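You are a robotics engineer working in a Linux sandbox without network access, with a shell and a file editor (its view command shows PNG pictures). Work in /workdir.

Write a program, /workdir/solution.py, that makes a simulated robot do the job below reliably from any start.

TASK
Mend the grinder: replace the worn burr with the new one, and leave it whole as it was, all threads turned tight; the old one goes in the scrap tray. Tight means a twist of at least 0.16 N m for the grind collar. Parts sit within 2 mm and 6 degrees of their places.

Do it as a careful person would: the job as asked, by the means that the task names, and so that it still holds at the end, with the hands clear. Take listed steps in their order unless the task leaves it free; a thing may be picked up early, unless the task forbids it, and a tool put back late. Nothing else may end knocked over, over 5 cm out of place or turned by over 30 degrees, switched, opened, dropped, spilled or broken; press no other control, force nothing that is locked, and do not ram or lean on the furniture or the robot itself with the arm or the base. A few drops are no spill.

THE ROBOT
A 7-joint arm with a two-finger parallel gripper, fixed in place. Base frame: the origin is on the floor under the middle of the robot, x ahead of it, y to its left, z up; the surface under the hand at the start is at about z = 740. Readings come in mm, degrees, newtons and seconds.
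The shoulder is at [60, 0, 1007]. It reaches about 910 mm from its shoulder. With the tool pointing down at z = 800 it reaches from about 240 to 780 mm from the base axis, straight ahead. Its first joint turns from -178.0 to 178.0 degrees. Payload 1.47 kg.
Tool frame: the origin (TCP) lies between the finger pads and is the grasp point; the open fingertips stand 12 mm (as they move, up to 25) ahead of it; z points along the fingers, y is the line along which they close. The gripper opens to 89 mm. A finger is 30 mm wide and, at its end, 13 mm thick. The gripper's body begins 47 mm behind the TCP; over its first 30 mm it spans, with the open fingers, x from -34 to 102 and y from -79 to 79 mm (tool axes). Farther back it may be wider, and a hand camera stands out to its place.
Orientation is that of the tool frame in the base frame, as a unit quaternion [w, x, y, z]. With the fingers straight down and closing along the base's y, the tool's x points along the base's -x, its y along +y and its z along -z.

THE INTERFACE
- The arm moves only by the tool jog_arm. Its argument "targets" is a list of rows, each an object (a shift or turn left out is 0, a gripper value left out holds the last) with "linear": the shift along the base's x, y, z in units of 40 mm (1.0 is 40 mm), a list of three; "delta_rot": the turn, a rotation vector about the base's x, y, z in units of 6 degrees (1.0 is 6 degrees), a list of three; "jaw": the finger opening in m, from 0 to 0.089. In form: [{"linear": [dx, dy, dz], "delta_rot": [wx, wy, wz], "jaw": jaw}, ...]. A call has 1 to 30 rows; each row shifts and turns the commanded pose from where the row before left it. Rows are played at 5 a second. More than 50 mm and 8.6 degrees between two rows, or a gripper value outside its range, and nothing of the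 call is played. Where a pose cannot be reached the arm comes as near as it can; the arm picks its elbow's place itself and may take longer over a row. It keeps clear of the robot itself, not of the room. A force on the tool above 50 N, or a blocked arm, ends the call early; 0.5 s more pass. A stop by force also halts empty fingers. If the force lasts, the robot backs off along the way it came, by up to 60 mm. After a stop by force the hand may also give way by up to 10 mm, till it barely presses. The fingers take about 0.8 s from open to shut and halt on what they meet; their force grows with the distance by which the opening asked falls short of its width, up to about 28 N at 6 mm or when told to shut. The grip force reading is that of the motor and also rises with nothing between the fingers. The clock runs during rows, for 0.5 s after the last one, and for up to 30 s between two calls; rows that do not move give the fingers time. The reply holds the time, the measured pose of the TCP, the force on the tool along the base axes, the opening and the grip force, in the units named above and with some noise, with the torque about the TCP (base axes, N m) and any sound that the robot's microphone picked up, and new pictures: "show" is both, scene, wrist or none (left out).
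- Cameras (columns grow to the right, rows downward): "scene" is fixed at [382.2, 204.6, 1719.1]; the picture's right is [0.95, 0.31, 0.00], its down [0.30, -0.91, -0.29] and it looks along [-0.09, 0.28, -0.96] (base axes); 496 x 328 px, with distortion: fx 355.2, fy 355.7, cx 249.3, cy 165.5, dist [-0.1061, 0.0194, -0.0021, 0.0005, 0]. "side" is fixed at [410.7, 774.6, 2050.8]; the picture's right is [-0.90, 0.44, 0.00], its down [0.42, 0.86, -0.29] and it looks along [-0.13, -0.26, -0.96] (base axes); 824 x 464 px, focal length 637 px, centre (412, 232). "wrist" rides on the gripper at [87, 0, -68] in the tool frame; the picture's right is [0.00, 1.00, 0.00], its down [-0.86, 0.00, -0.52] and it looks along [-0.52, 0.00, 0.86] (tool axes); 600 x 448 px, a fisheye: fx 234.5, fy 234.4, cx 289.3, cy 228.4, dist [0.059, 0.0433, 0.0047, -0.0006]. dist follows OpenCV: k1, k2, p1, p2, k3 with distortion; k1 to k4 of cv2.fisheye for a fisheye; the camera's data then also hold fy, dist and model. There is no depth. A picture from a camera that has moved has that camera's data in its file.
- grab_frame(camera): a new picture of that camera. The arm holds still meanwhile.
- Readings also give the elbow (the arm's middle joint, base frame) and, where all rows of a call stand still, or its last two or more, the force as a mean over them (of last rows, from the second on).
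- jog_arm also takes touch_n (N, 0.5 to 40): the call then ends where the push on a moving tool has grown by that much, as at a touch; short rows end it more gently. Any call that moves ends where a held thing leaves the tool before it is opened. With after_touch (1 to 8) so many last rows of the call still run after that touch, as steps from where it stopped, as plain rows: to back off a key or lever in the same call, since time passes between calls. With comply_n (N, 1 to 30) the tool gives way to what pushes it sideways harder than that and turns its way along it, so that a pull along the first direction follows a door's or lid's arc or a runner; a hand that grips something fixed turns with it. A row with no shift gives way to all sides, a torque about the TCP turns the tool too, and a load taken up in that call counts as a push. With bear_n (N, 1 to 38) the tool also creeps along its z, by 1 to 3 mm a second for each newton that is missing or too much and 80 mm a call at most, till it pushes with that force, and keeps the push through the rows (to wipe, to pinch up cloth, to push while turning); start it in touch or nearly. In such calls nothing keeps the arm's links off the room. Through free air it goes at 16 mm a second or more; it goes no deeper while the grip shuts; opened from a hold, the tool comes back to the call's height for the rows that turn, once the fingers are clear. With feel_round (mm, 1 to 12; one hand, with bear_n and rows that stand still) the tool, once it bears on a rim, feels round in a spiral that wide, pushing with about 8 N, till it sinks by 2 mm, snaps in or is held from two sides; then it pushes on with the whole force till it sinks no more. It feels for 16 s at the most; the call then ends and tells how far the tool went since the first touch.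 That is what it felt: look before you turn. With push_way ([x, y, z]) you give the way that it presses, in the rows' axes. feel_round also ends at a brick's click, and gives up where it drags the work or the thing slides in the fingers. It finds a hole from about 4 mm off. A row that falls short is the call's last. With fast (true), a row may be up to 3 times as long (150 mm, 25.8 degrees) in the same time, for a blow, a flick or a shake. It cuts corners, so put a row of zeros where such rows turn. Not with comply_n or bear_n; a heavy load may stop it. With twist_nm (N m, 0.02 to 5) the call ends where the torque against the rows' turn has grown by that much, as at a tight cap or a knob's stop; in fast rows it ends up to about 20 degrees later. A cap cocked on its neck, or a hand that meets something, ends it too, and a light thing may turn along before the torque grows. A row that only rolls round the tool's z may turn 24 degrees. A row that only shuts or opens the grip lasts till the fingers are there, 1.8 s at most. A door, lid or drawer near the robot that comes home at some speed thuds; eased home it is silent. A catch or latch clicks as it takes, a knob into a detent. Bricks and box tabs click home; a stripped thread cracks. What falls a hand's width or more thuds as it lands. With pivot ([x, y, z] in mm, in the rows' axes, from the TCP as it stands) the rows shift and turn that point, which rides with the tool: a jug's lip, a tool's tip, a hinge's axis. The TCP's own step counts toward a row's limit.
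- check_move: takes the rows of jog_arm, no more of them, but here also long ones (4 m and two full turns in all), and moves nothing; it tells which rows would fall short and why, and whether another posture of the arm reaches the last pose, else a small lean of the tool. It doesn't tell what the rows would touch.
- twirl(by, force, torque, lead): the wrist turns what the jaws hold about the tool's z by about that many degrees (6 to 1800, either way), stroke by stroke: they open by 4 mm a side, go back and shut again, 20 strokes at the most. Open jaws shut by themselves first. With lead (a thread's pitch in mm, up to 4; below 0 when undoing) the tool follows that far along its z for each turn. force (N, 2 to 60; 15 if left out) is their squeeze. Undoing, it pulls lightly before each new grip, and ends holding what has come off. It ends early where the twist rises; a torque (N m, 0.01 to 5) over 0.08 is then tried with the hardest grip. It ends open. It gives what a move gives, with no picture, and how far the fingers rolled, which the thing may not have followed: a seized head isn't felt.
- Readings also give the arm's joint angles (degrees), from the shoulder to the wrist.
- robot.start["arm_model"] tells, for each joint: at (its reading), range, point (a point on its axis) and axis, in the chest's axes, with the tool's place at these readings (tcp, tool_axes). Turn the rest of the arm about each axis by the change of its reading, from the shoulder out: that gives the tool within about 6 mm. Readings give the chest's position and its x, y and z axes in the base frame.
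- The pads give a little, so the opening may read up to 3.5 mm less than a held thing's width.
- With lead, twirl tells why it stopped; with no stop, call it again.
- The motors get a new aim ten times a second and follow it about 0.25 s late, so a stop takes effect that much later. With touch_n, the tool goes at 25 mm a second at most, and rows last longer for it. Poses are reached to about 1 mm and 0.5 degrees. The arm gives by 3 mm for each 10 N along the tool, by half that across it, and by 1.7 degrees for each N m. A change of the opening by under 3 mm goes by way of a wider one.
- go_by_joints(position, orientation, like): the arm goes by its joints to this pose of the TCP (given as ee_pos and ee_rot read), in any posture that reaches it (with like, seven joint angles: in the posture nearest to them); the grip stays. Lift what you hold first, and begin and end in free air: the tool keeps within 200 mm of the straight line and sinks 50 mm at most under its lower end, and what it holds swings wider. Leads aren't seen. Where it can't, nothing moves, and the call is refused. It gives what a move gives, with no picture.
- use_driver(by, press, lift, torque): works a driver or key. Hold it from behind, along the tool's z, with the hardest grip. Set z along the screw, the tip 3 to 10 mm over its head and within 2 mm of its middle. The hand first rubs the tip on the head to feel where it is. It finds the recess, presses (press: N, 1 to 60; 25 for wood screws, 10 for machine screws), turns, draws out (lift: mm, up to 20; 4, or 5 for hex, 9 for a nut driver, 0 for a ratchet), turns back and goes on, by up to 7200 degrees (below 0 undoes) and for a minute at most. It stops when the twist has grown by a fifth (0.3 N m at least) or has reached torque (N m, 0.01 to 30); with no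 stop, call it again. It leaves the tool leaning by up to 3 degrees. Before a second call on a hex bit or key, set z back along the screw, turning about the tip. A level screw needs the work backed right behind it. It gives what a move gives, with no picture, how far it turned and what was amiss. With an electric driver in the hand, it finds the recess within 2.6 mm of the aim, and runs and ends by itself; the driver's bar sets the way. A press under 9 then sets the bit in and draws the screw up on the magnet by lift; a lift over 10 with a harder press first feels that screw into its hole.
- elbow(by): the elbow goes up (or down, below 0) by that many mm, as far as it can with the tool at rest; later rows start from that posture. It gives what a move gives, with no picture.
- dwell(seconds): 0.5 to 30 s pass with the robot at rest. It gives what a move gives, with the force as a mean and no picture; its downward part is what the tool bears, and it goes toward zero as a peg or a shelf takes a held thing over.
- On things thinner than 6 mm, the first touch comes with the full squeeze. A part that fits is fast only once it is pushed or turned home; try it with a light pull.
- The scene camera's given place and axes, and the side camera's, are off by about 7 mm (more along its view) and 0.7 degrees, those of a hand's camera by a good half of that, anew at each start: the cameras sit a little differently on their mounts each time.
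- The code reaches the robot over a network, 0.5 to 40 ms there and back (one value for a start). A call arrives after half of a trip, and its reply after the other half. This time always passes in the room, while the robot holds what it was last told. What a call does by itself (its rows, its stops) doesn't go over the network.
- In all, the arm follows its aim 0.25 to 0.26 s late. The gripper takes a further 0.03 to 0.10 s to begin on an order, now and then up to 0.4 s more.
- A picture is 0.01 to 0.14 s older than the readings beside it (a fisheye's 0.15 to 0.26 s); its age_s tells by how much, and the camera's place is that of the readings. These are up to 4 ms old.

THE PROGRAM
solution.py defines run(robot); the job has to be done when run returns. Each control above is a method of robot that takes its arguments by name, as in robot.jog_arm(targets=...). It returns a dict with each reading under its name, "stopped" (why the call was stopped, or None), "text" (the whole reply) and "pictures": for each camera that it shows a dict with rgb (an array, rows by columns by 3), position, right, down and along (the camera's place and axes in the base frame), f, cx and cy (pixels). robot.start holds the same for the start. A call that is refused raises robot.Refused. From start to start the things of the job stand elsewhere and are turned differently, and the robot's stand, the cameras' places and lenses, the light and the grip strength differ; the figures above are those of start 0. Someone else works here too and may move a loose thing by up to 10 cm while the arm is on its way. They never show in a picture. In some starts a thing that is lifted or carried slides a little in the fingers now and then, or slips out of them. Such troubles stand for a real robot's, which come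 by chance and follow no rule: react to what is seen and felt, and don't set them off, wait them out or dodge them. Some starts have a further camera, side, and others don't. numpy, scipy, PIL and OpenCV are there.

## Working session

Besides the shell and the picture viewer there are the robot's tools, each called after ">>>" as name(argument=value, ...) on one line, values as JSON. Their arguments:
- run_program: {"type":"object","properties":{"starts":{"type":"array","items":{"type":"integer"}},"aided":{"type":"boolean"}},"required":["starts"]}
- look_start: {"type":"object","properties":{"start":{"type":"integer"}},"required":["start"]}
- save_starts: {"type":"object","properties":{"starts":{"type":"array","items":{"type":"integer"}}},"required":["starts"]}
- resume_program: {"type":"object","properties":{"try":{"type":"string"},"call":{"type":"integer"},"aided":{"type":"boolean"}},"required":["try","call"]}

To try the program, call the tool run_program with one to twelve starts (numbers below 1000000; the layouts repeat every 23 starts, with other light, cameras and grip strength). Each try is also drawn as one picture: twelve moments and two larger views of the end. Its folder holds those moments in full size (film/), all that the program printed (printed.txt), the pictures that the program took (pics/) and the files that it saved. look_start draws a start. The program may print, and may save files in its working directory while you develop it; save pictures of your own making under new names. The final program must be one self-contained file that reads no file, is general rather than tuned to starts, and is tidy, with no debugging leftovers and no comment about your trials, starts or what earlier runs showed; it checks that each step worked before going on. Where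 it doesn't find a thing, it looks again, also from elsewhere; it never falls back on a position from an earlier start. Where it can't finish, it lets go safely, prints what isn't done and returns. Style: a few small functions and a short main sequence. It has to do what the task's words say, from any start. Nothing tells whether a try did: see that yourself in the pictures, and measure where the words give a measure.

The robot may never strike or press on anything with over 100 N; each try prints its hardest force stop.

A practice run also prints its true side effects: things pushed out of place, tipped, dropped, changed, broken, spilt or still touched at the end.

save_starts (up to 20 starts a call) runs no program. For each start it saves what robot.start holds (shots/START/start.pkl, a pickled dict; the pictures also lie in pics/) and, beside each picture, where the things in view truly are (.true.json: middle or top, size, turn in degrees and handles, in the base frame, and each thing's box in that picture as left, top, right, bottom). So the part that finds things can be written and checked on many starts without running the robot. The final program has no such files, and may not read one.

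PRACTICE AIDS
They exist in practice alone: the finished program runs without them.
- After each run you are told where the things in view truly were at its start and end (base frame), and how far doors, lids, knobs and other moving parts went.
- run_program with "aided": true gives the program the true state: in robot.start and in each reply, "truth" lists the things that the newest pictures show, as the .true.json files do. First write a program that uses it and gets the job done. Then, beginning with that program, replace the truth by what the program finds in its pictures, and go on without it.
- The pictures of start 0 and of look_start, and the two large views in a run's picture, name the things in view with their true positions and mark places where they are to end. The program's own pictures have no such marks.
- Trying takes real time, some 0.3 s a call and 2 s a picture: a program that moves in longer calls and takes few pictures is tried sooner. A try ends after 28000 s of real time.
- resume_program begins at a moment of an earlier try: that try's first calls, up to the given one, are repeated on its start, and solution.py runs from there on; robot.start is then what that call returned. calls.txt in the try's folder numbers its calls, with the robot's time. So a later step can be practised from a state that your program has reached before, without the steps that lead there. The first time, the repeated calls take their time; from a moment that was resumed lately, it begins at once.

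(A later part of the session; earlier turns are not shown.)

```bash
cd /workdir; cat src/job.py
```

```text
# ---------------------------------------------------------------- finding things

def pulled_in(place, limit):
    """The level position of the place, brought within that distance of the shoulder."""
    return SHOULDER + (place[:2] - SHOULDER) * min(1, limit / apart(place, SHOULDER))


def opening_for(part):
    return 2 * part.radius + 20


def grip_pose(part, place, yaw, pitch):
    """The pose that has the pads on the part's axis, with the fingertips as low as when they point down."""
    pads = place + UP * (part.grip - 16 + 15 * abs(np.sin(np.radians(pitch))))
    return pose_for(pads, (0, 0, 16), yaw, pitch)


class Bench:
    """Knows where things are, and looks for them."""

    def __init__(self, robot):
        self.robot, self.hand = robot, Hand(robot)
        self.mount = np.zeros(6)
        self.axis = self.map = self.tray = None
        self.places = {}
        self.facing = defaultdict(float)  # each part's turn from the way it sits in the grinder
        self.slots = 0.0
        self.views = []  # those of the last search

    def on_grinder(self, part):
        return part in self.places and self.places[part][2] > HOLDER_TOP - 8

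    def taken_places(self, part):
        return [place for other, place in self.places.items() if other is not part] + [self.axis]

    def safe_height(self):
        """The TCP's height at which the fingers, and what they hold, pass over everything."""
        top = max([HOLDER_TOP] + [place[2] for place in self.places.values()])
        held = self.hand.held
        return top + (held.height + held.grip + 20 if held else 52)

    def travel(self, pose):
        """Goes over the pose, or to it if it is high enough."""
        hand, height = self.hand, self.safe_height()
        if hand.aim[2] < height - 3:
            hand.move(z=height, step=30)
        if apart(hand.aim, pose) > 2 or abs(hand.aim[3:] - pose[3:]).max() > 1 or pose[2] > hand.aim[2]:
            require(hand.move(pose, z=max(height, pose[2]), step=30), "the hand's way is blocked or out of reach")

    def can_go(self, pose, *further):
        return self.hand.can_reach(np.r_[pose[:2], max(pose[2], self.safe_height()), pose[3:]], pose, *further)

    def room(self, pose, opening, part=None, strangers=()):
        """The least distance between the hand at this pose and the things about it, other than the part."""
        points = hand_outline(pose, opening)
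        posts = [[*place, other.radius] for other, place in self.places.items() if other is not part]
        posts += [[*self.axis[:2], HOLDER_TOP, 32], [*self.axis[:2], HOLDER_TOP - 15, 48]]
        posts += [[*thing[:2], TABLE + 75, 20] for thing in strangers]
        posts = np.array(posts + [[*point, 3] for point in (self.tray.rim if self.tray else [])])[:, None]
        gaps = np.maximum(apart(points, posts) - posts[..., 3], points[:, 2] - posts[..., 2])
        return min(gaps.min(), np.min(self.map.read(self.map.from_tall, points) + 0.25 * (points[:, 2] - TABLE)))

    def roomiest(self, pose_at, opening, part, wanted_yaw, yaw_step=15):
        """Of the poses pose_at(yaw, pitch), a reachable one with room about it, near to the wanted yaw."""
        easy = easy_yaw(pose_at(wanted_yaw, 0))
        yaws = [yaw for yaw in wanted_yaw + np.arange(-360, 361, yaw_step) if abs(yaw - easy) < 150]
        poses = [pose_at(yaw, pitch) for yaw in yaws for pitch in (0, 8, -8, 16, -16, 24, 32, 40)]
        poses.sort(key=lambda pose: abs(pose[3] - wanted_yaw) / 40 + abs(pose[4]) / 2 - min(self.room(pose, opening, part), 22))
        pose = next(filter(self.can_go, poses), None)
        require(pose is not None, f"the place for the {part.name} is out of reach")
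        return pose

    def picture(self, poses=()):
        """A hand camera picture from the first of the poses that is free, or else from where the hand is."""
        for pose in poses:
            if (self.map is None or self.room(pose, 89) > 10) and self.can_go(pose):
                self.travel(pose)
                break
        self.hand.play([STILL] * 2)
        return {**self.robot.grab_frame(camera="wrist")["pictures"]["wrist"], "tcp": self.hand.pose[:3]}

    def look_down_on(self, place):
        """A view with the camera straight over the place, or as near to it as the arm reaches."""
        over = np.r_[pulled_in(place, 760), self.safe_height()]
        poses = (pose_for(over, (CAMERA_REACH, 0, 0), easy_yaw(over) + turn) for turn in (0, 45, -45, 90, -90))
        return View(self.picture(poses), self.mount)

    def pictures_round(self, place, height, turns, offset=0):
        poses = [pose_for(np.r_[place[:2], height], (offset, 0, 0), easy_yaw(place) + turn) for turn in turns]
        return [self.picture([np.r_[pulled_in(pose, 620 if height > 1000 else 690), pose[2:]]]) for pose in poses]

    def find_grinder(self):
        """Finds the funnel in the first pictures, or else in new ones from other places."""
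        home = np.r_[pulled_in(self.hand.pose, 500) - SHOULDER, 0]
        views = [View(picture) for picture in self.robot.start["pictures"].values()]
        for swing in (0, -30, 30, -60, 60):
            for guess in funnel_guesses(views):
                with suppress(Trouble):
                    return self.learn_grinder(guess)
            lookout = SHOULDER + Rotation.from_euler("z", swing, degrees=True).apply(home)[:2]
            views = [View(picture) for picture in self.pictures_round(lookout, TABLE + 340, (-70, 70))]
            views.append(View(self.robot.grab_frame(camera="scene")["pictures"]["scene"]))
        raise Trouble("the grinder is not to be seen")

    def learn_grinder(self, guess):
        """Learns from the funnel's rim, near the guess, where the grinder is and how the hand camera sits."""
        high = []
        for turn, reach in ((0, 45), (-110, 25), (110, 25)):
            high += self.pictures_round(guess, TABLE + 310, [turn])
            seen = find_bore(View(high[-1]), FUNNEL, guess, reach)
            require(seen is not None, "the funnel is not here")
            guess = at_height(View(high[-1]).origin, seen, FUNNEL.seat)
        low = self.pictures_round(guess, FUNNEL.seat + 40, (110, 0, -110))
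        over = self.pictures_round(guess, FUNNEL.seat + 50, (-60, 60), CAMERA_REACH)
        self.mount, self.axis = calibrate(high + low + over, guess)
        self.places = {part: np.r_[self.axis[:2], part.seat] for part in (FUNNEL, COLLAR, RETAINER, WORN_BURR)}
        self.survey(high)

    def survey(self, pictures=None):
        pictures = pictures or self.pictures_round(self.axis, TABLE + 310, (-110, 0, 110))
        views = [View(picture, self.mount) for picture in pictures]
        self.map = TableMap(views, self.axis)
        trays = [tray for tray in (find_tray(view, self.axis, 450) for view in views) if tray]
        self.tray = max(trays, key=lambda tray: tray.whole, default=self.tray)

    def lookouts(self, part):
        """Where to look for a part: where it was, at each thing that is not accounted for, and round the grinder."""
        near = self.places.get(part, self.axis)
        if part in self.places:
            yield near
            self.survey()
        done = self.taken_places(part)
        for thing in [*sorted(self.map.things, key=lambda thing: apart(thing, near)), *(self.axis + 75 * SPOKES[::30])]:
            if apart(thing, near) < 380 and min(apart(thing, np.array(done))) > 38 and self.map.read(self.map.from_tall, thing) > 6:
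                done.append(thing)
                yield thing
        yield self.axis
        self.survey()

    def sightings(self, part):
        """Places where views from straight above seem to show the part upright."""
        self.views = []
        for near in self.lookouts(part):
            view = self.look_down_on(near)
            self.views.append(view)
            searches = [(np.r_[self.axis[:2], part.seat + rise], 26) for rise in (0, 12) if apart(near, self.axis) < 38]
            for search in searches + [(np.r_[near[:2], TABLE + part.height], 130)]:
                place = find_face(view, part, *search)
                if place is not None and apart(place, view.origin) > 5:
                    view = self.look_down_on(place)
                    place = find_face(view, part, np.r_[place[:2], search[0][2]], 12)
                if place is not None and (search[0][2] > HOLDER_TOP or apart(place, self.axis) > 45):
                    if part is NEW_BURR:
                        self.facing[part] = bright_pair(view, place - 14 * UP, np.linspace(21, 22.6, 5))[0] - self.slots
                    yield at_height(view.origin, place, search[0][2])

    def hover(self, part, pose):
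        """Goes to just over the pose, with the fingers open for the part."""
        self.hand.open(opening_for(part))
        self.travel(pose)
        self.hand.move(pose, z=pose[2] + 75, step=20) and self.hand.move(pose, z=pose[2] + 45, touch_n=6)

    def find_upright(self, part, turn):
        """Hovers over the part, takes its exact place from a second view and gives the pose to grip it in, or None."""
        for place in self.sightings(part):
            self.places[part] = place
            if self.on_grinder(part):
                pose = grip_pose(part, place, easy_yaw(place) + turn, 0)
            else:
                wanted = nearest_turn(easy_yaw(self.axis) + self.facing[part], easy_yaw(place), part.symmetry)
                pose = self.roomiest(lambda yaw, pitch: grip_pose(part, place, yaw, pitch), opening_for(part), part, wanted)
            self.hover(part, pose)
            place = cross_sight(View(self.picture(), self.mount), part, place)
            if place is not None and place[2] >= TABLE + part.height:
                self.places[part] = place
                return grip_pose(part, place, *pose[3:5])
        return None

    def find_tumbled(self, part):
        """How the part lies: the outline in the last search's views that holds best from above and from aside."""
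        taken, matches = self.taken_places(part), []
        guesses = [match_outline(view, part, view.origin, 70, taken) for view in self.views]
        for guess in sorted(guesses, key=lambda guess: -guess.score):
            fresh = all(apart(guess.middle, match.middle) > 20 for match in matches)
            if fresh and len(matches) < 4 and self.map.read(self.map.from_tall, guess.middle) > 6:
                match = match_outline(self.look_down_on(guess.middle), part, guess.middle, 15, taken)
                across = nearest_turn(match.bearing + 90, easy_yaw(match.middle), 180)
                aside = View(self.picture([np.r_[match.middle[:2], self.safe_height(), across, 0, 0]]), self.mount)
                check = match_outline(aside, part, match.middle, 4, taken)
                matches.append(match._replace(score=min(match.score, check.score)))
        match = max(matches, key=lambda match: match.score, default=None)
        require(match and match.score > 0.5, f"the {part.name} is not to be found")
        self.places[part] = np.r_[match.middle[:2], TABLE + part.height]
        return match

    def look_at_tray(self):
        """Finds the tray afresh."""
        for attempt in range(6):
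            if self.tray is None or attempt == 3:
                self.survey()
            if self.tray:
                view = self.look_down_on(self.tray.middle)
                self.tray = find_tray(view, self.tray.middle, 200)
                if self.tray and self.tray.whole and apart(pulled_in(self.tray.middle, 760), view.origin) < 30:
                    return self.tray
        raise Trouble("the scrap tray is not to be found")

    def find_slots(self):
        view = self.look_down_on(self.axis)
        self.slots, contrast = bright_pair(view, np.r_[self.axis[:2], HOLDER_TOP], np.linspace(19, 20.5, 5))
        require(contrast > 15, "the burr holder's slots do not show")

    def free_spots(self, part):
        """Places that were bare, the best first: near the grinder, but not crowded and not near the table's front edge."""
        points, room = self.map.points[::6, ::6], self.map.room[::6, ::6]
        for place in self.taken_places(part):
            room = np.minimum(room, apart(points, place) - 30)
        if self.tray:
            room = np.minimum(room, apart(points, self.tray.middle) - 65)
        free = (room > 52) & (apart(points, self.axis) > 125) & (apart(points, SHOULDER) < 690)
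        cost = apart(points, self.axis) + (apart(self.axis, SHOULDER) - apart(points, SHOULDER)).clip(0) + 5 * (68 - room).clip(0)
        return points[free][np.argsort(cost[free])]

    def working_yaw(self, spot, part, tipping):
        """A yaw at which the hand has room at the spot to set the part down, or to tip it; None if there is none."""
        turns, pitches = ((70, 55, 85), (0, *STEEPEST)) if tipping else ((0, 45, 90), [0])
        strangers = self.map.things[apart(self.map.things, self.places.get(part, spot)) > 38]
        for yaw in easy_yaw(spot) + np.outer(turns, (1, -1)).ravel():
            poses = [np.r_[spot[:2], TABLE + 27, yaw, pitch, 0] for pitch in pitches]
            if all(self.room(pose, opening_for(part), part, strangers) > 14 for pose in poses) and self.can_go(*poses):
                return yaw
        return None

    def free_place(self, part, tipping=False):
        """A place for the part on the bare table, and a yaw at which the hand has room there."""
        occupied = []
        for spot in self.free_spots(part):
            if all(apart(spot, other) > 45 for other in occupied) and (yaw := self.working_yaw(spot, part, tipping)) is not None:
                if is_bare(self.look_down_on(spot), spot):
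                    return spot + UP * part.height, yaw
                occupied.append(spot)
        raise Trouble(f"there is no free place for the {part.name}")


# ---------------------------------------------------------------- the job

class Mender(Bench):
    """Handles the parts."""

    carried = None  # the part that was last lifted, until it is let go
    offset = pitch = None  # its place in tool axes, and the hand's pitch at which it is upright

    def grasp(self, part, pose):
        hand = self.hand
        require(hand.move(pose, z=pose[2] + 2, step=5, touch_n=6), f"something is in the way of the {part.name}")
        hand.centre_on(pose)
        hand.close_on(part)
        self.offset = attitude(hand.pose).inv().apply(self.places[part] - hand.pose[:3]) * (1, 0, 1)
        self.pitch = pose[4]

    def lift(self, part, pose):
        hand = self.hand
        self.grasp(part, pose)
        if part is COLLAR and self.on_grinder(part):
            self.unscrew()
        self.carried = part
        self.facing[part] -= hand.pose[3]
        del self.places[part]
        if not hand.move(z=hand.aim[2] + 26, step=5, loaded=True, touch_n=15):
            self.release(opening_for(part))
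            raise Trouble(f"the {part.name} is stuck")

    def release(self, opening):
        hand, pose = self.hand, self.hand.pose
        self.places[self.carried] = pose[:3] + attitude(pose).apply(self.offset)
        self.facing[self.carried] += pose[3]
        self.carried = None
        hand.open(opening)
        hand.move(z=hand.aim[2] + 30, step=8)

    def lower(self, pose):
        """Brings the held part down at the pose until it stands."""
        hand = self.hand
        self.travel(pose)
        hand.move(pose, z=pose[2] + 35, step=30)
        hand.move(pose, z=pose[2] + 12, step=5, touch_n=4) and hand.move(pose, z=pose[2] - 8, step=3, touch_n=3)
        require(hand.pose[2] < pose[2] + 20, f"something is under the {self.carried.name}")

    def put_down(self, place, opening):
        self.lower(self.roomiest(lambda yaw, pitch: pose_for(place, self.offset, yaw, self.pitch + pitch),
                                 opening, self.carried, self.hand.aim[3]))
        self.release(opening)

    def tip_over(self, part, middle, turn, height):
        """Tips the part between the fingers by that turn about their line; its middle then rests at that height."""
        hand, yaw = self.hand, self.hand.aim[3]
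        rising = np.sign(turn) * attitude(np.r_[middle, yaw, 0, 0]).apply((1, 0, 0))
        pose = np.r_[(middle + rising * np.clip(25 - height, 0, 12))[:2], TABLE + 29, yaw, np.mean(STEEPEST) - turn / 2, 0]
        hand.open(hand.reply["width"] + 10)
        hand.move(pose, z=pose[2] + 8, turn=6)
        hand.move(pose, step=3, touch_n=4)
        hand.close_on(part)
        offset = attitude(hand.pose).inv().apply(middle - hand.pose[:3])
        goal = pose_for(np.r_[middle[:2], TABLE + height], offset, yaw, pose[4] + turn)
        hand.move(z=pose[2] + 26, step=8)
        hand.move(goal, z=goal[2] + 26, turn=6)
        hand.move(goal, z=goal[2] - 8, step=3, touch_n=3)

    def tumbled_grip(self, part, match):
        """Hovers over the tumbled part; gives a pose with the fingers across it, or at its ends for want of room."""
        low, place = part._replace(grip=min(30 - part.height, 14)), self.places[part]
        poses = (self.roomiest(lambda yaw, pitch: grip_pose(low, place, yaw, pitch), opening_for(part), part,
                               nearest_turn(match.bearing + turn, easy_yaw(place), 180), 15 if match.tilt == 180 else 180) for turn in (0, 90))
        pose = max(poses, key=lambda pose: min(self.room(pose, opening_for(part), part), 2))
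        self.hover(part, pose)
        return pose

    def set_upright(self, part, match):
        """Brings a tumbled part to where the hand has room, and tips it back there."""
        place = self.places[part]
        yaw = self.working_yaw(place, part, tipping=True)
        if yaw is None:
            place, yaw = self.free_place(part, tipping=True)
        pose = self.tumbled_grip(part, match)
        self.lift(part, pose)
        self.lower(pose_for(place, self.offset, yaw, self.pitch))
        self.carried, self.places[part] = None, place
        if match.tilt == 180:
            self.tip_over(part, np.r_[place[:2], match.middle[2]], 90, part.radius)
            self.tip_over(part, np.r_[place[:2], TABLE + part.radius], 90, part.height / 2)
        elif way := round(np.cos(np.radians(pose[3] + 180 - match.bearing))):
            self.tip_over(part, np.r_[place[:2], match.middle[2]], way * match.tilt, part.height / 2)
        self.let_go()

    def find(self, part, turn=0):
        """The pose to grip the part in, with the hand just over it. A good part that has tumbled is set upright first."""
        for _ in range(4):
            pose = self.find_upright(part, turn)
            if pose is not None:
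                return pose
            match = self.find_tumbled(part)
            if part is WORN_BURR:
                return self.tumbled_grip(part, match)
            self.set_upright(part, match)
        raise Trouble(f"the {part.name} does not stand upright")

    def insert(self):
        """Lowers the held part into the grinder the way round that it sat, and lets go where it rests."""
        hand, part = self.hand, self.carried
        easy, turn = easy_yaw(self.axis), THREAD_TURN * (part is COLLAR) - self.facing[part]
        yaw = np.clip(nearest_turn(turn, easy, part.symmetry), easy - 155, easy + 155)
        pose = pose_for(np.r_[self.axis[:2], part.seat + THREAD_RISE * THREAD_TURN * (part is COLLAR)], self.offset, yaw, self.pitch)
        above = pose + np.r_[UP, 0, 0, 0] * (part.entry + 4)
        self.travel(pose)
        for attempts_left in (2, 1, 0):
            if hand.move(above, step=5, touch_n=4):
                hand.centre_on(above)
                hand.move(pose, z=pose[2] - 4, step=2.5, touch_n=4)
            if hand.pose[2] < pose[2] + 2.2 or not attempts_left:
                return self.release(opening_for(part))
            hand.move(z=hand.aim[2] + 8, step=4)

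    def regrip(self, yaw, z):
        """Takes a fresh hold of the collar at that yaw."""
        hand = self.hand
        if abs(hand.aim[3] - yaw) > 10:
            hand.open(2 * COLLAR.radius + 12)
            hand.move(yaw=yaw, turn=22)
            hand.centre_on(np.r_[self.axis[:2], z, yaw, 0, 0])
            hand.close_on(COLLAR)

    def turn_collar(self, by, turn, twist):
        """Turns the gripped collar, following its thread. Tells whether it went all the way."""
        hand, before = self.hand, self.hand.aim
        done = hand.move(z=before[2] + THREAD_RISE * by, yaw=before[3] + by, turn=turn, rest=2, loaded=True, twist_nm=twist)
        self.facing[COLLAR] += hand.aim[3] - before[3]
        return done

    def unscrew(self):
        """Turns the collar until a light pull finds it free."""
        hand, height = self.hand, self.hand.aim[2]
        for stroke in range(1, 8):
            self.regrip(easy_yaw(self.axis) - 140, height)
            require(self.turn_collar(280, 12, 0.9), "the grind collar will not turn")
            height = hand.aim[2]
            if stroke * 280 > THREAD_TURN and hand.move(z=height + 10, step=2.5, loaded=True, touch_n=8):
                return
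        raise Trouble("the grind collar does not come off")

    def tighten(self):
        hand, start = self.hand, easy_yaw(self.axis) + 140
        self.grasp(COLLAR, self.check_seat(COLLAR, 8, 140))
        for half_stroke in range(16):
            if hand.aim[3] < start - 200:
                self.regrip(start, hand.aim[2])
            if not self.turn_collar(-135, 6, 0.15) or hand.reply["torque"][2] > 0.13:
                break
        for nudge in range(14):
            if hand.reply["torque"][2] > TIGHT:
                break
            self.turn_collar(-2.5, 6, 0.3)
        twist = hand.reply["torque"][2]
        hand.open(opening_for(COLLAR))
        require(twist > TIGHT, "the grind collar does not get tight")

    def check_seat(self, part, tolerance, turn=0):
        """Makes sure by sight that the part sits in the grinder; gives the pose to grip it in."""
        pose = self.find(part, turn)
        error = self.places[part] - np.r_[self.axis[:2], part.seat]
        require(np.linalg.norm(error) < tolerance, f"the {part.name} does not sit right")
        return pose

    def let_go(self):
        """Frees the hand, raises it and turns the fingers down."""
        hand = self.hand
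        if self.carried and hand.held:
            with suppress(Trouble):
                self.put_down(self.free_place(self.carried)[0], opening_for(self.carried))
        if self.carried:
            self.release(opening_for(self.carried))
        else:
            hand.open(min(89, hand.reply["width"] + 12))
        hand.move(z=max(hand.aim[2], self.safe_height()), step=10, touch_n=15)
        hand.move(np.r_[hand.aim[:4], 0, 0])

    # Each of these steps looks at how things stand, so it can be tried again after a trouble.

    def take_off(self, part):
        place, _ = self.free_place(part)
        pose = self.find(part, -140 if part is COLLAR else 0)
        if self.on_grinder(part):
            self.lift(part, pose)
            self.put_down(place, opening_for(part))
            self.find(part)
        require(not self.on_grinder(part), f"the {part.name} is still on the grinder")

    def scrap_worn_burr(self):
        in_tray = self.look_at_tray().filled
        pose = self.find(WORN_BURR)
        if not in_tray or self.room(pose, opening_for(WORN_BURR), WORN_BURR) > 0:
            self.lift(WORN_BURR, pose)
            self.put_down(np.r_[self.look_at_tray().middle[:2], TRAY_FLOOR + WORN_BURR.height], 50)
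        require(self.look_at_tray().filled, "the worn burr is not in the tray")

    def put_on(self, part):
        self.lift(part, self.find(part, -140 if part is COLLAR else 0))
        self.insert()
        if part is COLLAR:
            self.tighten()
        self.check_seat(part, 1.9)

    def insist(self, step, *arguments):
        for attempts_left in range(5, -1, -1):
            try:
                return step(*arguments)
            except Trouble:
                self.let_go()
                if not attempts_left:
                    raise


def run(robot):
    mender = Mender(robot)
    steps = [("find the grinder", mender.find_grinder),
             ("find the new burr", mender.find, NEW_BURR),
             *[(f"take off the {part.name}", mender.take_off, part) for part in (FUNNEL, COLLAR, RETAINER)],
             ("scrap the worn burr", mender.scrap_worn_burr),
             ("find the slots for the burr", mender.find_slots),
             *[(f"put on the {part.name}", mender.put_on, part) for part in (NEW_BURR, RETAINER, COLLAR, FUNNEL)]]
    for number, (_, *step) in enumerate(steps):
        try:
            mender.insist(*step)
        except Trouble as trouble:
            print(f"Stopped, as {trouble}. Not done: {', '.join(name for name, *_ in steps[number:])}.")
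            return
    mender.hand.move(z=TABLE + 260)
    print("The grinder is mended.")
```

```bash
cd /workdir; cat mk.sh; cat src/ins.py src/dbg.py; cat rep.py; ./mk.sh head.py vision.py motion.py job.py ins.py dbg.py; python -c "import solution"; ls runs | tail -15
```

```text
#!/bin/bash
cd /workdir; cat "${@/#/src/}" > solution.py; python3 -m py_compile solution.py

def instrument():
    import functools
    np.set_printoptions(suppress=True, precision=1, linewidth=200)
    def fmt(r): return f'{r.score:.2f} {r.middle} {r.tilt} {r.bearing}' if isinstance(r, Match) else r
    def true(part):
        t = TRUTH.get(part.name)
        return None if t is None else (np.array([*t['centre'][:2], t['foot_top_z'][1]]), t['yaw'], t['tilt'], t['call'])
    def wrap(name):
        fn = getattr(Mender, name)
        def call(self, *a, **k):
            label = name + ' ' + ' '.join(x.name for x in a if isinstance(x, Part))
            log('>>', label, self.carried.name if self.carried else '')
            try:
                r = fn(self, *a, **k)
            except Trouble as t:
                if not getattr(t, 'said', 0): log('!! TROUBLE in', label, ':', t); t.said = 1
                raise
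            if name == 'find':
                t = true(a[0]); p = self.places[a[0]]
                log('== found', a[0].name, p, 'err', None if t is None else (p - t[0], 'yaw', t[1], 'tilt', t[2], 'call', t[3]), 'facing', round(self.facing[a[0]], 1), 'pose', r[3:5])
            if name == 'find_tumbled': t = TRUTH.get(a[0].name, {}); log('== tumbled', a[0].name, fmt(r), 'true', t.get('centre'), t.get('tilt'))
            if name == 'free_place': log('== free', r)
            if name == 'learn_grinder':
                t = true(FUNNEL); log('== axis', self.axis, None if t is None else self.axis - t[0], self.mount); log('== mount', np.r_[self.mount, self.axis].round(3).tolist())
            if name == 'look_at_tray': log('== tray', r.middle, r.filled)
            if name == 'find_slots': log('== slots', self.slots)
            return r
        setattr(Mender, name, call)
    for n in 'learn_grinder survey find look_at_tray find_slots lift free_place find_tumbled set_upright tip_over put_down insert unscrew tighten let_go take_off scrap_worn_burr put_on release'.split(): wrap(n)
    def wrapf(name):
        fn = globals()[name]
        def call(*a):
            r = fn(*a); log('   ..', name, *[x.name if isinstance(x, Part) else x for x in a[1:4]], '->', fmt(r)); return r
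        globals()[name] = call
    for n in 'find_face cross_sight is_bare match_outline'.split(): wrapf(n)
    move0 = Hand.move
    def move(self, goal=None, **k):
        r = move0(self, goal, **k)
        if k.get('step') == 2.5 and k.get('touch_n') == 4 and self.pose[2] > goal[2] + 2.2: log('== blocked', self.held.name.split()[1], round(self.pose[2] - goal[2], 1))
        return r
    Hand.move = move
    open0 = Hand.open
    def open_(self, o):
        if self.held is COLLAR and self.reply['torque'][2] > 0.12: log('== twist', self.reply['torque'][2])
        return open0(self, o)
    Hand.open = open_


# ---------------------------------------------------------------- practice wrapper
import json as _json, time as _time, traceback as _tb
_LOG = None
TRUTH = {}
def log(*a):
    print(*a, file=_LOG); _LOG.flush()
class Spy:
    def __init__(s, robot):
        s._r, s.start, s.Refused, s.n = robot, robot.start, robot.Refused, 0
        s._truth(robot.start)
    def _truth(s, r):
        if r.get('pictures') and r.get('truth'):
            for t in r['truth']:
                if 'centre' in t: TRUTH[t['name']] = dict(t, call=s.n)
            with open('truth.jsonl', 'a') as f:
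                f.write(_json.dumps(dict(call=s.n, pos=r.get('ee_pos'), rot=r.get('ee_rot'), width=r.get('width'), truth=r['truth'])) + '\n')
    def __getattr__(s, name):
        fn = getattr(s._r, name)
        def call(**kw):
            s.n += 1
            r = fn(**kw); s._truth(r)
            opts = {k: v for k, v in kw.items() if k != 'targets'}
            head = f"#{s.n} {name} n={len(kw.get('targets', []))} {opts if opts else ''}"
            if name == 'jog_arm':
                w, x, y, z = r['ee_rot']
                a = (Rotation.from_quat([x, y, z, w]) * POINTING_DOWN.inv()).as_euler('ZYX', degrees=True)
                head += f" t={r['clock']:.1f} p={r['ee_pos']} a={a.round(1).tolist()} j7={r['joint angles'][6]} F={r.get('mean force', r['ft_force'])} T={r['torque']} w={r['width']} {(r['stopped'] or '')[:60]}"
            log(head)
            known = ('clock', 'ee_pos', 'ee_rot', 'ft_force', 'torque', 'width', 'grip_force', 'joint angles', 'elbow', 'chest', 'joints allow', 'mean force', 'stopped', 'stops so far', 'hardest press of base, trunk or arm so far: 0 ', 'taken', 'every row')
            for l in r.get('text', '').split('\n'):
                if l and not l.startswith(known): log('      |', l[:300])
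            return r
        return call
_run = run
def run(robot):
    global _LOG
    _LOG = open('log.txt', 'w'); t0 = _time.process_time()
    try:
        if 'instrument' in globals(): instrument()
        _run(Spy(robot))
    except Exception:
        log(_tb.format_exc()); print('CRASH', _tb.format_exc()[-400:])
    log('cpu', round(_time.process_time() - t0, 1))
"""compact report on a batch of runs: python3 rep.py 018"""
import sys,glob,re,json,numpy as np
np.set_printoptions(suppress=True,precision=1,linewidth=200)
for b in sys.argv[1:]:
  for d in sorted(glob.glob(f'runs/{b}_*'),key=lambda s:int(s.split('start')[1])):
    L=open(d+'/log.txt').read().split('\n'); o=[]; cur=''; ctx=''; call=0; tries=0
    for l in L:
        if l.startswith('#'): call=int(l.split()[0][1:])
        if l.startswith('>>'):
            ctx=l[3:].strip()
            if ctx.startswith('survey') and call>55: o.append(f'sv{call}')
        if l.startswith('== axis'): o.append('ax'+re.findall(r'\[.*?\]',l)[1] if 'None' not in l else 'ax?')
        if l.startswith('!!'): o.append(f'\n     !!{call} '+l[14:].replace('the ',''))
        if 'passed its limit' in l and l.startswith('#'): o.append(f'FORCE@{call}')
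        if 'heard' in l: o.append(l.split('heard:')[1].strip()+f'@{call}')
        if 'out of reach' in l and 'TROUBLE' not in l and '| ' in l and 'row' not in l[:14]: o.append(f'reach@{call}')
        if ctx.startswith('insert') and 'n=2 ' in l and 'touch' not in l: pass
        if l.startswith('== blocked'): o.append(l[3:]+f'@{call}')
        if l.startswith('   .. is_bare') and 'False' in l: o.append(f'notbare@{call}')
        if l.startswith('   .. cross_sight') and l.endswith('None'): o.append(f'nocross@{call}')
        if l.startswith('== tumbled'): o.append(l[3:]+f'@{call}')
        if l.startswith('== twist'): o.append(l[3:])
        if l.startswith('== found') and 'array' in l:
            e=np.array(eval(re.search(r'array\((\[.*?\])\)',l)[1]))
            if np.abs(e).max()>1.35: o.append(f'err {l.split()[3]}{e}@{call}')
        if l.startswith('Traceback'): o.append('CRASH')
    print(d[5:],f'calls {call}',*o,'|',open(d+'/printed.txt').read().strip()[:60].replace('The grinder is mended.','OK'))
022_start0
023_start0
024_start0
025_start1
025_start12
025_start16
025_start29
025_start36
025_start48
025_start49
025_start51
025_start53
025_start54
025_start57
025_start66
```

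>>> run_program(starts=[29,36,54,59,62,71], aided=true)

```text
start 29: the program ran to its end; ended at 595 s after 519 calls; force stops 0; side effects: none; picture: runs/026_start29/film.png
truly, at the start (base frame, mm): new burr middle [329.0, 382.0, 752.0], turned -171.0 degrees; bean funnel middle [270.0, 480.0, 873.0], turned 0.0 degrees; grind collar middle [270.0, 480.0, 837.0], turned 0.0 degrees; worn burr middle [270.0, 480.0, 828.0], turned 0.0 degrees; scrap tray top [488.0, 579.0, 744.0], turned 17.0 degrees
truly, at the end (base frame, mm): new burr middle [271.0, 481.0, 828.0], turned 180.0 degrees; bean funnel middle [271.0, 480.0, 873.0], turned 0.0 degrees; grind collar middle [270.0, 480.0, 838.0], turned 4.0 degrees; worn burr middle [489.0, 581.0, 756.0], turned 1.0 degrees; scrap tray top [488.0, 579.0, 744.0], turned 17.0 degrees; grinder leaflet middle [146.0, 723.0, 873.0], turned 6.0 degrees; scrap tray middle [488.0, 579.0, 754.0], turned 17.0 degrees
The grinder is mended.

start 36: the program ran to its end; ended at 765 s after 643 calls; force stops 0; side effects: none; picture: runs/026_start36/film.png
truly, at the start (base frame, mm): new burr middle [275.0, 521.0, 752.0], turned -167.0 degrees; bean funnel middle [220.0, 630.0, 873.0], turned 0.0 degrees; grind collar middle [220.0, 630.0, 837.0], turned 0.0 degrees; worn burr middle [220.0, 630.0, 828.0], turned 0.0 degrees; scrap tray top [403.0, 618.0, 744.0], turned 120.0 degrees
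truly, at the end (base frame, mm): new burr middle [221.0, 630.0, 828.0], turned 0.0 degrees; bean funnel middle [221.0, 631.0, 873.0], turned 1.0 degrees; grind collar middle [220.0, 630.0, 838.0], turned -7.0 degrees; worn burr middle [403.0, 619.0, 756.0], turned -15.0 degrees; scrap tray top [403.0, 618.0, 744.0], turned 120.0 degrees; grinder leaflet middle [310.0, 870.0, 873.0], turned -17.0 degrees; scrap tray middle [403.0, 618.0, 754.0], turned 120.0 degrees
The grinder is mended.

start 54: the program ran to its end; ended at 581 s after 497 calls; force stops 0; side effects: none; picture: runs/026_start54/film.png
truly, at the start (base frame, mm): new burr middle [371.0, 290.0, 752.0], turned 36.0 degrees; bean funnel middle [220.0, 430.0, 873.0], turned 0.0 degrees; grind collar middle [220.0, 430.0, 837.0], turned 0.0 degrees; worn burr middle [220.0, 430.0, 828.0], turned 0.0 degrees; scrap tray top [436.0, 497.0, 744.0], turned 7.0 degrees
truly, at the end (base frame, mm): new burr middle [220.0, 430.0, 828.0], turned 2.0 degrees; burr retainer middle [219.0, 431.0, 838.0], turned 2.0 degrees; bean funnel middle [220.0, 431.0, 873.0], turned 2.0 degrees; grind collar middle [220.0, 430.0, 838.0], turned 2.0 degrees; worn burr middle [437.0, 497.0, 756.0], turned 43.0 degrees; scrap tray top [436.0, 497.0, 744.0], turned 7.0 degrees; grinder leaflet middle [259.0, 699.0, 873.0], turned -7.0 degrees; scrap tray middle [436.0, 497.0, 754.0], turned 7.0 degrees
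The grinder is mended.

start 59: the program ran to its end; ended at 549 s after 453 calls; force stops 0; side effects: none; picture: runs/026_start59/film.png
truly, at the start (base frame, mm): new burr middle [274.0, 521.0, 752.0], turned -167.0 degrees; bean funnel middle [220.0, 630.0, 873.0], turned 0.0 degrees; grind collar middle [220.0, 630.0, 837.0], turned 0.0 degrees; worn burr middle [220.0, 630.0, 828.0], turned 0.0 degrees; scrap tray top [402.0, 619.0, 744.0], turned 120.0 degrees
truly, at the end (base frame, mm): new burr middle [220.0, 631.0, 828.0], turned 0.0 degrees; burr retainer middle [219.0, 631.0, 838.0], turned -1.0 degrees; bean funnel middle [220.0, 630.0, 873.0], turned 0.0 degrees; grind collar middle [220.0, 630.0, 838.0], turned 2.0 degrees; worn burr middle [402.0, 619.0, 756.0], turned -15.0 degrees; scrap tray top [402.0, 619.0, 744.0], turned 120.0 degrees; grinder leaflet middle [309.0, 870.0, 873.0], turned -17.0 degrees; scrap tray middle [402.0, 619.0, 754.0], turned 120.0 degrees
The grinder is mended.

start 62: the program ran to its end; ended at 566 s after 496 calls; force stops 0; side effects: none; picture: runs/026_start62/film.png
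truly, at the start (base frame, mm): new burr middle [250.0, 311.0, 752.0], turned 53.0 degrees; bean funnel middle [170.0, 430.0, 873.0], turned 0.0 degrees; grind collar middle [170.0, 430.0, 837.0], turned 0.0 degrees; worn burr middle [170.0, 430.0, 828.0], turned 0.0 degrees; scrap tray top [337.0, 509.0, 744.0], turned -18.0 degrees
truly, at the end (base frame, mm): new burr middle [169.0, 430.0, 828.0], turned 0.0 degrees; bean funnel middle [169.0, 430.0, 873.0], turned 0.0 degrees; grind collar middle [170.0, 430.0, 838.0], turned -2.0 degrees; worn burr middle [337.0, 509.0, 756.0], turned -14.0 degrees; scrap tray top [338.0, 510.0, 744.0], turned -18.0 degrees; scrap tray middle [338.0, 510.0, 754.0], turned -18.0 degrees; grinder leaflet middle [80.0, 736.0, 873.0], turned 3.0 degrees
The grinder is mended.

start 71: the program ran to its end; ended at 558 s after 473 calls; force stops 0; side effects: none; picture: runs/026_start71/film.png
truly, at the start (base frame, mm): new burr middle [183.0, 313.0, 752.0], turned 35.0 degrees; bean funnel middle [220.0, 430.0, 873.0], turned 0.0 degrees; grind collar middle [220.0, 430.0, 837.0], turned 0.0 degrees; worn burr middle [220.0, 430.0, 828.0], turned 0.0 degrees; scrap tray top [424.0, 437.0, 744.0], turned -23.0 degrees; grinder leaflet middle [192.0, 750.0, 873.0], turned -19.0 degrees
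truly, at the end (base frame, mm): new burr middle [221.0, 431.0, 828.0], turned -179.0 degrees; bean funnel middle [221.0, 431.0, 873.0], turned 0.0 degrees; grind collar middle [220.0, 430.0, 838.0], turned 1.0 degrees; worn burr middle [425.0, 437.0, 756.0], turned -19.0 degrees; scrap tray top [424.0, 437.0, 744.0], turned -23.0 degrees; scrap tray middle [424.0, 437.0, 754.0], turned -23.0 degrees; grinder leaflet middle [192.0, 750.0, 873.0], turned -19.0 degrees
The grinder is mended.
```

```bash
cd /workdir; python3 rep.py 026; grep -h -E "leant on|hardest press" runs/026_*/log.txt | sort | uniq -c | head; cat slips.py; python3 slips.py 026
```

```text
026_start29 calls 519 ax[ 0.2 -0.1  0. ] nocross@55 twist 0.29 | OK
026_start36 calls 643 ax[0.4 0.1 0. ] thud@177 
     !!177 put_down  : burr retainer slipped out of fingers notbare@186 
     !!351 insert  : grind collar slipped out of fingers sv359 sv427 tumbled grind collar 0.95 [ 92.5 734.6 759.5] 180 0 true [92.0, 735.0, 759.0] 180@467 reach@504 twist 0.29 blocked funnel 6.3@618 blocked funnel 7.0@624 | OK
026_start54 calls 497 ax[ 0.2 -0.   0. ] 
     !!200 put_down  : burr retainer slipped out of fingers nocross@224 sv224 blocked burr 2.4@319 blocked burr 2.4@328 blocked burr 2.3@332 twist 0.31 | OK
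026_start59 calls 453 ax[-0.2 -0.1  0. ] 
     !!286 lift burr retainer : fingers missed burr retainer twist 0.27 | OK
026_start62 calls 496 ax[0. 0. 0.] nocross@227 sv227 twist 0.29 | OK
026_start71 calls 473 ax[0. 0. 0.] twist 0.3 | OK
"""each slip: where the hand was, and where the part went"""
import sys,glob,re,json,numpy as np
for b in sys.argv[1:]:
  for d in sorted(glob.glob(f'runs/{b}_*'),key=lambda s:int(s.split('start')[1])):
    T=[json.loads(l) for l in open(d+'/truth.jsonl')] if glob.glob(d+'/truth.jsonl') else []; jogs=[]; t0=0
    for l in open(d+'/log.txt'):
        if l.startswith('#') and 'jog_arm' in l: jogs.append(l)
        if l.startswith('== axis'): ax=re.search(r'\[(.*?)\]',l)[1].split()[:2]
        g=re.search(r'TROUBLE in (\w+).*the (\w+ \w+) slipped',l)
        if g:
            n=int(jogs[-1].split()[0][1:]); P=[re.search(r'p=(\[.*?\])',j)[1] for j in jogs[-2:]]
            t=next(((j['call'],t['centre'],t['tilt']) for j in T if j['call']>n for t in j['truth'] if t['name']==g[2]),None)
            print(d[5:],n,g[1],g[2],'axis',*ax,'from',P[0],'to',P[1],'lands',t)
026_start36 177 put_down burr retainer axis 220.4 630.1 from [220.5, 629.6, 883.5] to [94.8, 541.5, 886.0] lands (186, [122.0, 568.0, 745.0], 0)
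026_start36 351 insert grind collar axis 220.4 630.1 from [5.0, 684.2, 795.4] to [5.5, 682.9, 885.7] lands (359, [92.0, 735.0, 759.0], 180)
026_start54 200 put_down burr retainer axis 220.2 430. from [94.3, 358.3, 800.9] to [93.6, 358.7, 789.9] lands (209, [98.0, 349.0, 745.0], 0)
```

```bash
cd /workdir; for x in "29 55" "54 224" "62 227"; do set -- $x; echo ---- $1; awk -v n=$2 '/^#/{c=substr($1,2)+0} c>=n-12 && c<=n+28' runs/026_start$1/log.txt | grep -v check_move | cut -c1-190 | grep -E "^(>>|==|   \.\.|!!)|grab" ; done
```

```text
---- 29
#44 grab_frame n=0 {'camera': 'wrist'}
   .. find_face new burr [267.2 569.9 764. ] 130 -> None
#48 grab_frame n=0 {'camera': 'wrist'}
   .. find_face new burr [330.2 380.9 764. ] 130 -> [329.2 381.8 761.4]
#55 grab_frame n=0 {'camera': 'wrist'}
   .. cross_sight new burr [329.2 381.7 764. ] -> None
#60 grab_frame n=0 {'camera': 'wrist'}
   .. find_face new burr [294.2 653.9 764. ] 130 -> None
#64 grab_frame n=0 {'camera': 'wrist'}
   .. find_face new burr [453.2 545.9 764. ] 130 -> None
#68 grab_frame n=0 {'camera': 'wrist'}
   .. find_face new burr [441.2 596.9 764. ] 130 -> None
#72 grab_frame n=0 {'camera': 'wrist'}
   .. find_face new burr [114.2 638.9 764. ] 130 -> None
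#76 grab_frame n=0 {'camera': 'wrist'}
   .. find_face new burr [480.2 620.9 764. ] 130 -> None
#80 grab_frame n=0 {'camera': 'wrist'}
   .. find_face new burr [546.2 575.9 764. ] 130 -> None
---- 54
#213 grab_frame n=0 {'camera': 'wrist'}
   .. find_face burr retainer [ 93.5 358.8 751. ] 130 -> [ 98.4 349.  752.2]
#217 grab_frame n=0 {'camera': 'wrist'}
   .. find_face burr retainer [ 98.4 349.  751. ] 12 -> [ 98.3 348.9 752.2]
#224 grab_frame n=0 {'camera': 'wrist'}
   .. cross_sight burr retainer [ 98.3 349.  751. ] -> None
>> survey  
#229 grab_frame n=0 {'camera': 'wrist'}
#233 grab_frame n=0 {'camera': 'wrist'}
#237 grab_frame n=0 {'camera': 'wrist'}
#241 grab_frame n=0 {'camera': 'wrist'}
   .. find_face burr retainer [ 61.2 292.  751. ] 130 -> [ 61.3 292.  752.5]
#248 grab_frame n=0 {'camera': 'wrist'}
   .. cross_sight burr retainer [ 61.4 292.  751. ] -> [ 61.4 292.  751. ]
== found burr retainer [ 61.4 292.  751. ] err (array([-0.6,  0. ,  0. ]), 'yaw', 47.0, 'tilt', 0, 'call', 248) facing 44.8 pose [-65.7   0. ]
>> scrap_worn_burr  
>> look_at_tray  
---- 62
#216 grab_frame n=0 {'camera': 'wrist'}
   .. find_face burr retainer [-28.  536.8 751. ] 130 -> [-28.1 536.8 751.7]
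#220 grab_frame n=0 {'camera': 'wrist'}
   .. find_face burr retainer [-28.1 536.8 751. ] 12 -> [-28.5 537.  751.3]
#227 grab_frame n=0 {'camera': 'wrist'}
   .. cross_sight burr retainer [-28.5 537.  751. ] -> None
>> survey  
#232 grab_frame n=0 {'camera': 'wrist'}
#236 grab_frame n=0 {'camera': 'wrist'}
#240 grab_frame n=0 {'camera': 'wrist'}
#244 grab_frame n=0 {'camera': 'wrist'}
   .. find_face burr retainer [ 59. 580. 751.] 130 -> [ 60.8 578.9 751.4]
#247 grab_frame n=0 {'camera': 'wrist'}
   .. find_face burr retainer [ 60.8 578.9 751. ] 12 -> [ 60.8 578.9 751.1]
#254 grab_frame n=0 {'camera': 'wrist'}
   .. cross_sight burr retainer [ 60.8 578.9 751. ] -> [ 60.8 578.9 751. ]
== found burr retainer [ 60.8 578.9 751. ] err (array([-0.2, -0.1,  0. ]), 'yaw', 62.0, 'tilt', 0, 'call', 254) facing 60.0 pose [45.6  0. ]
>> scrap_worn_burr  
>> look_at_tray  
```

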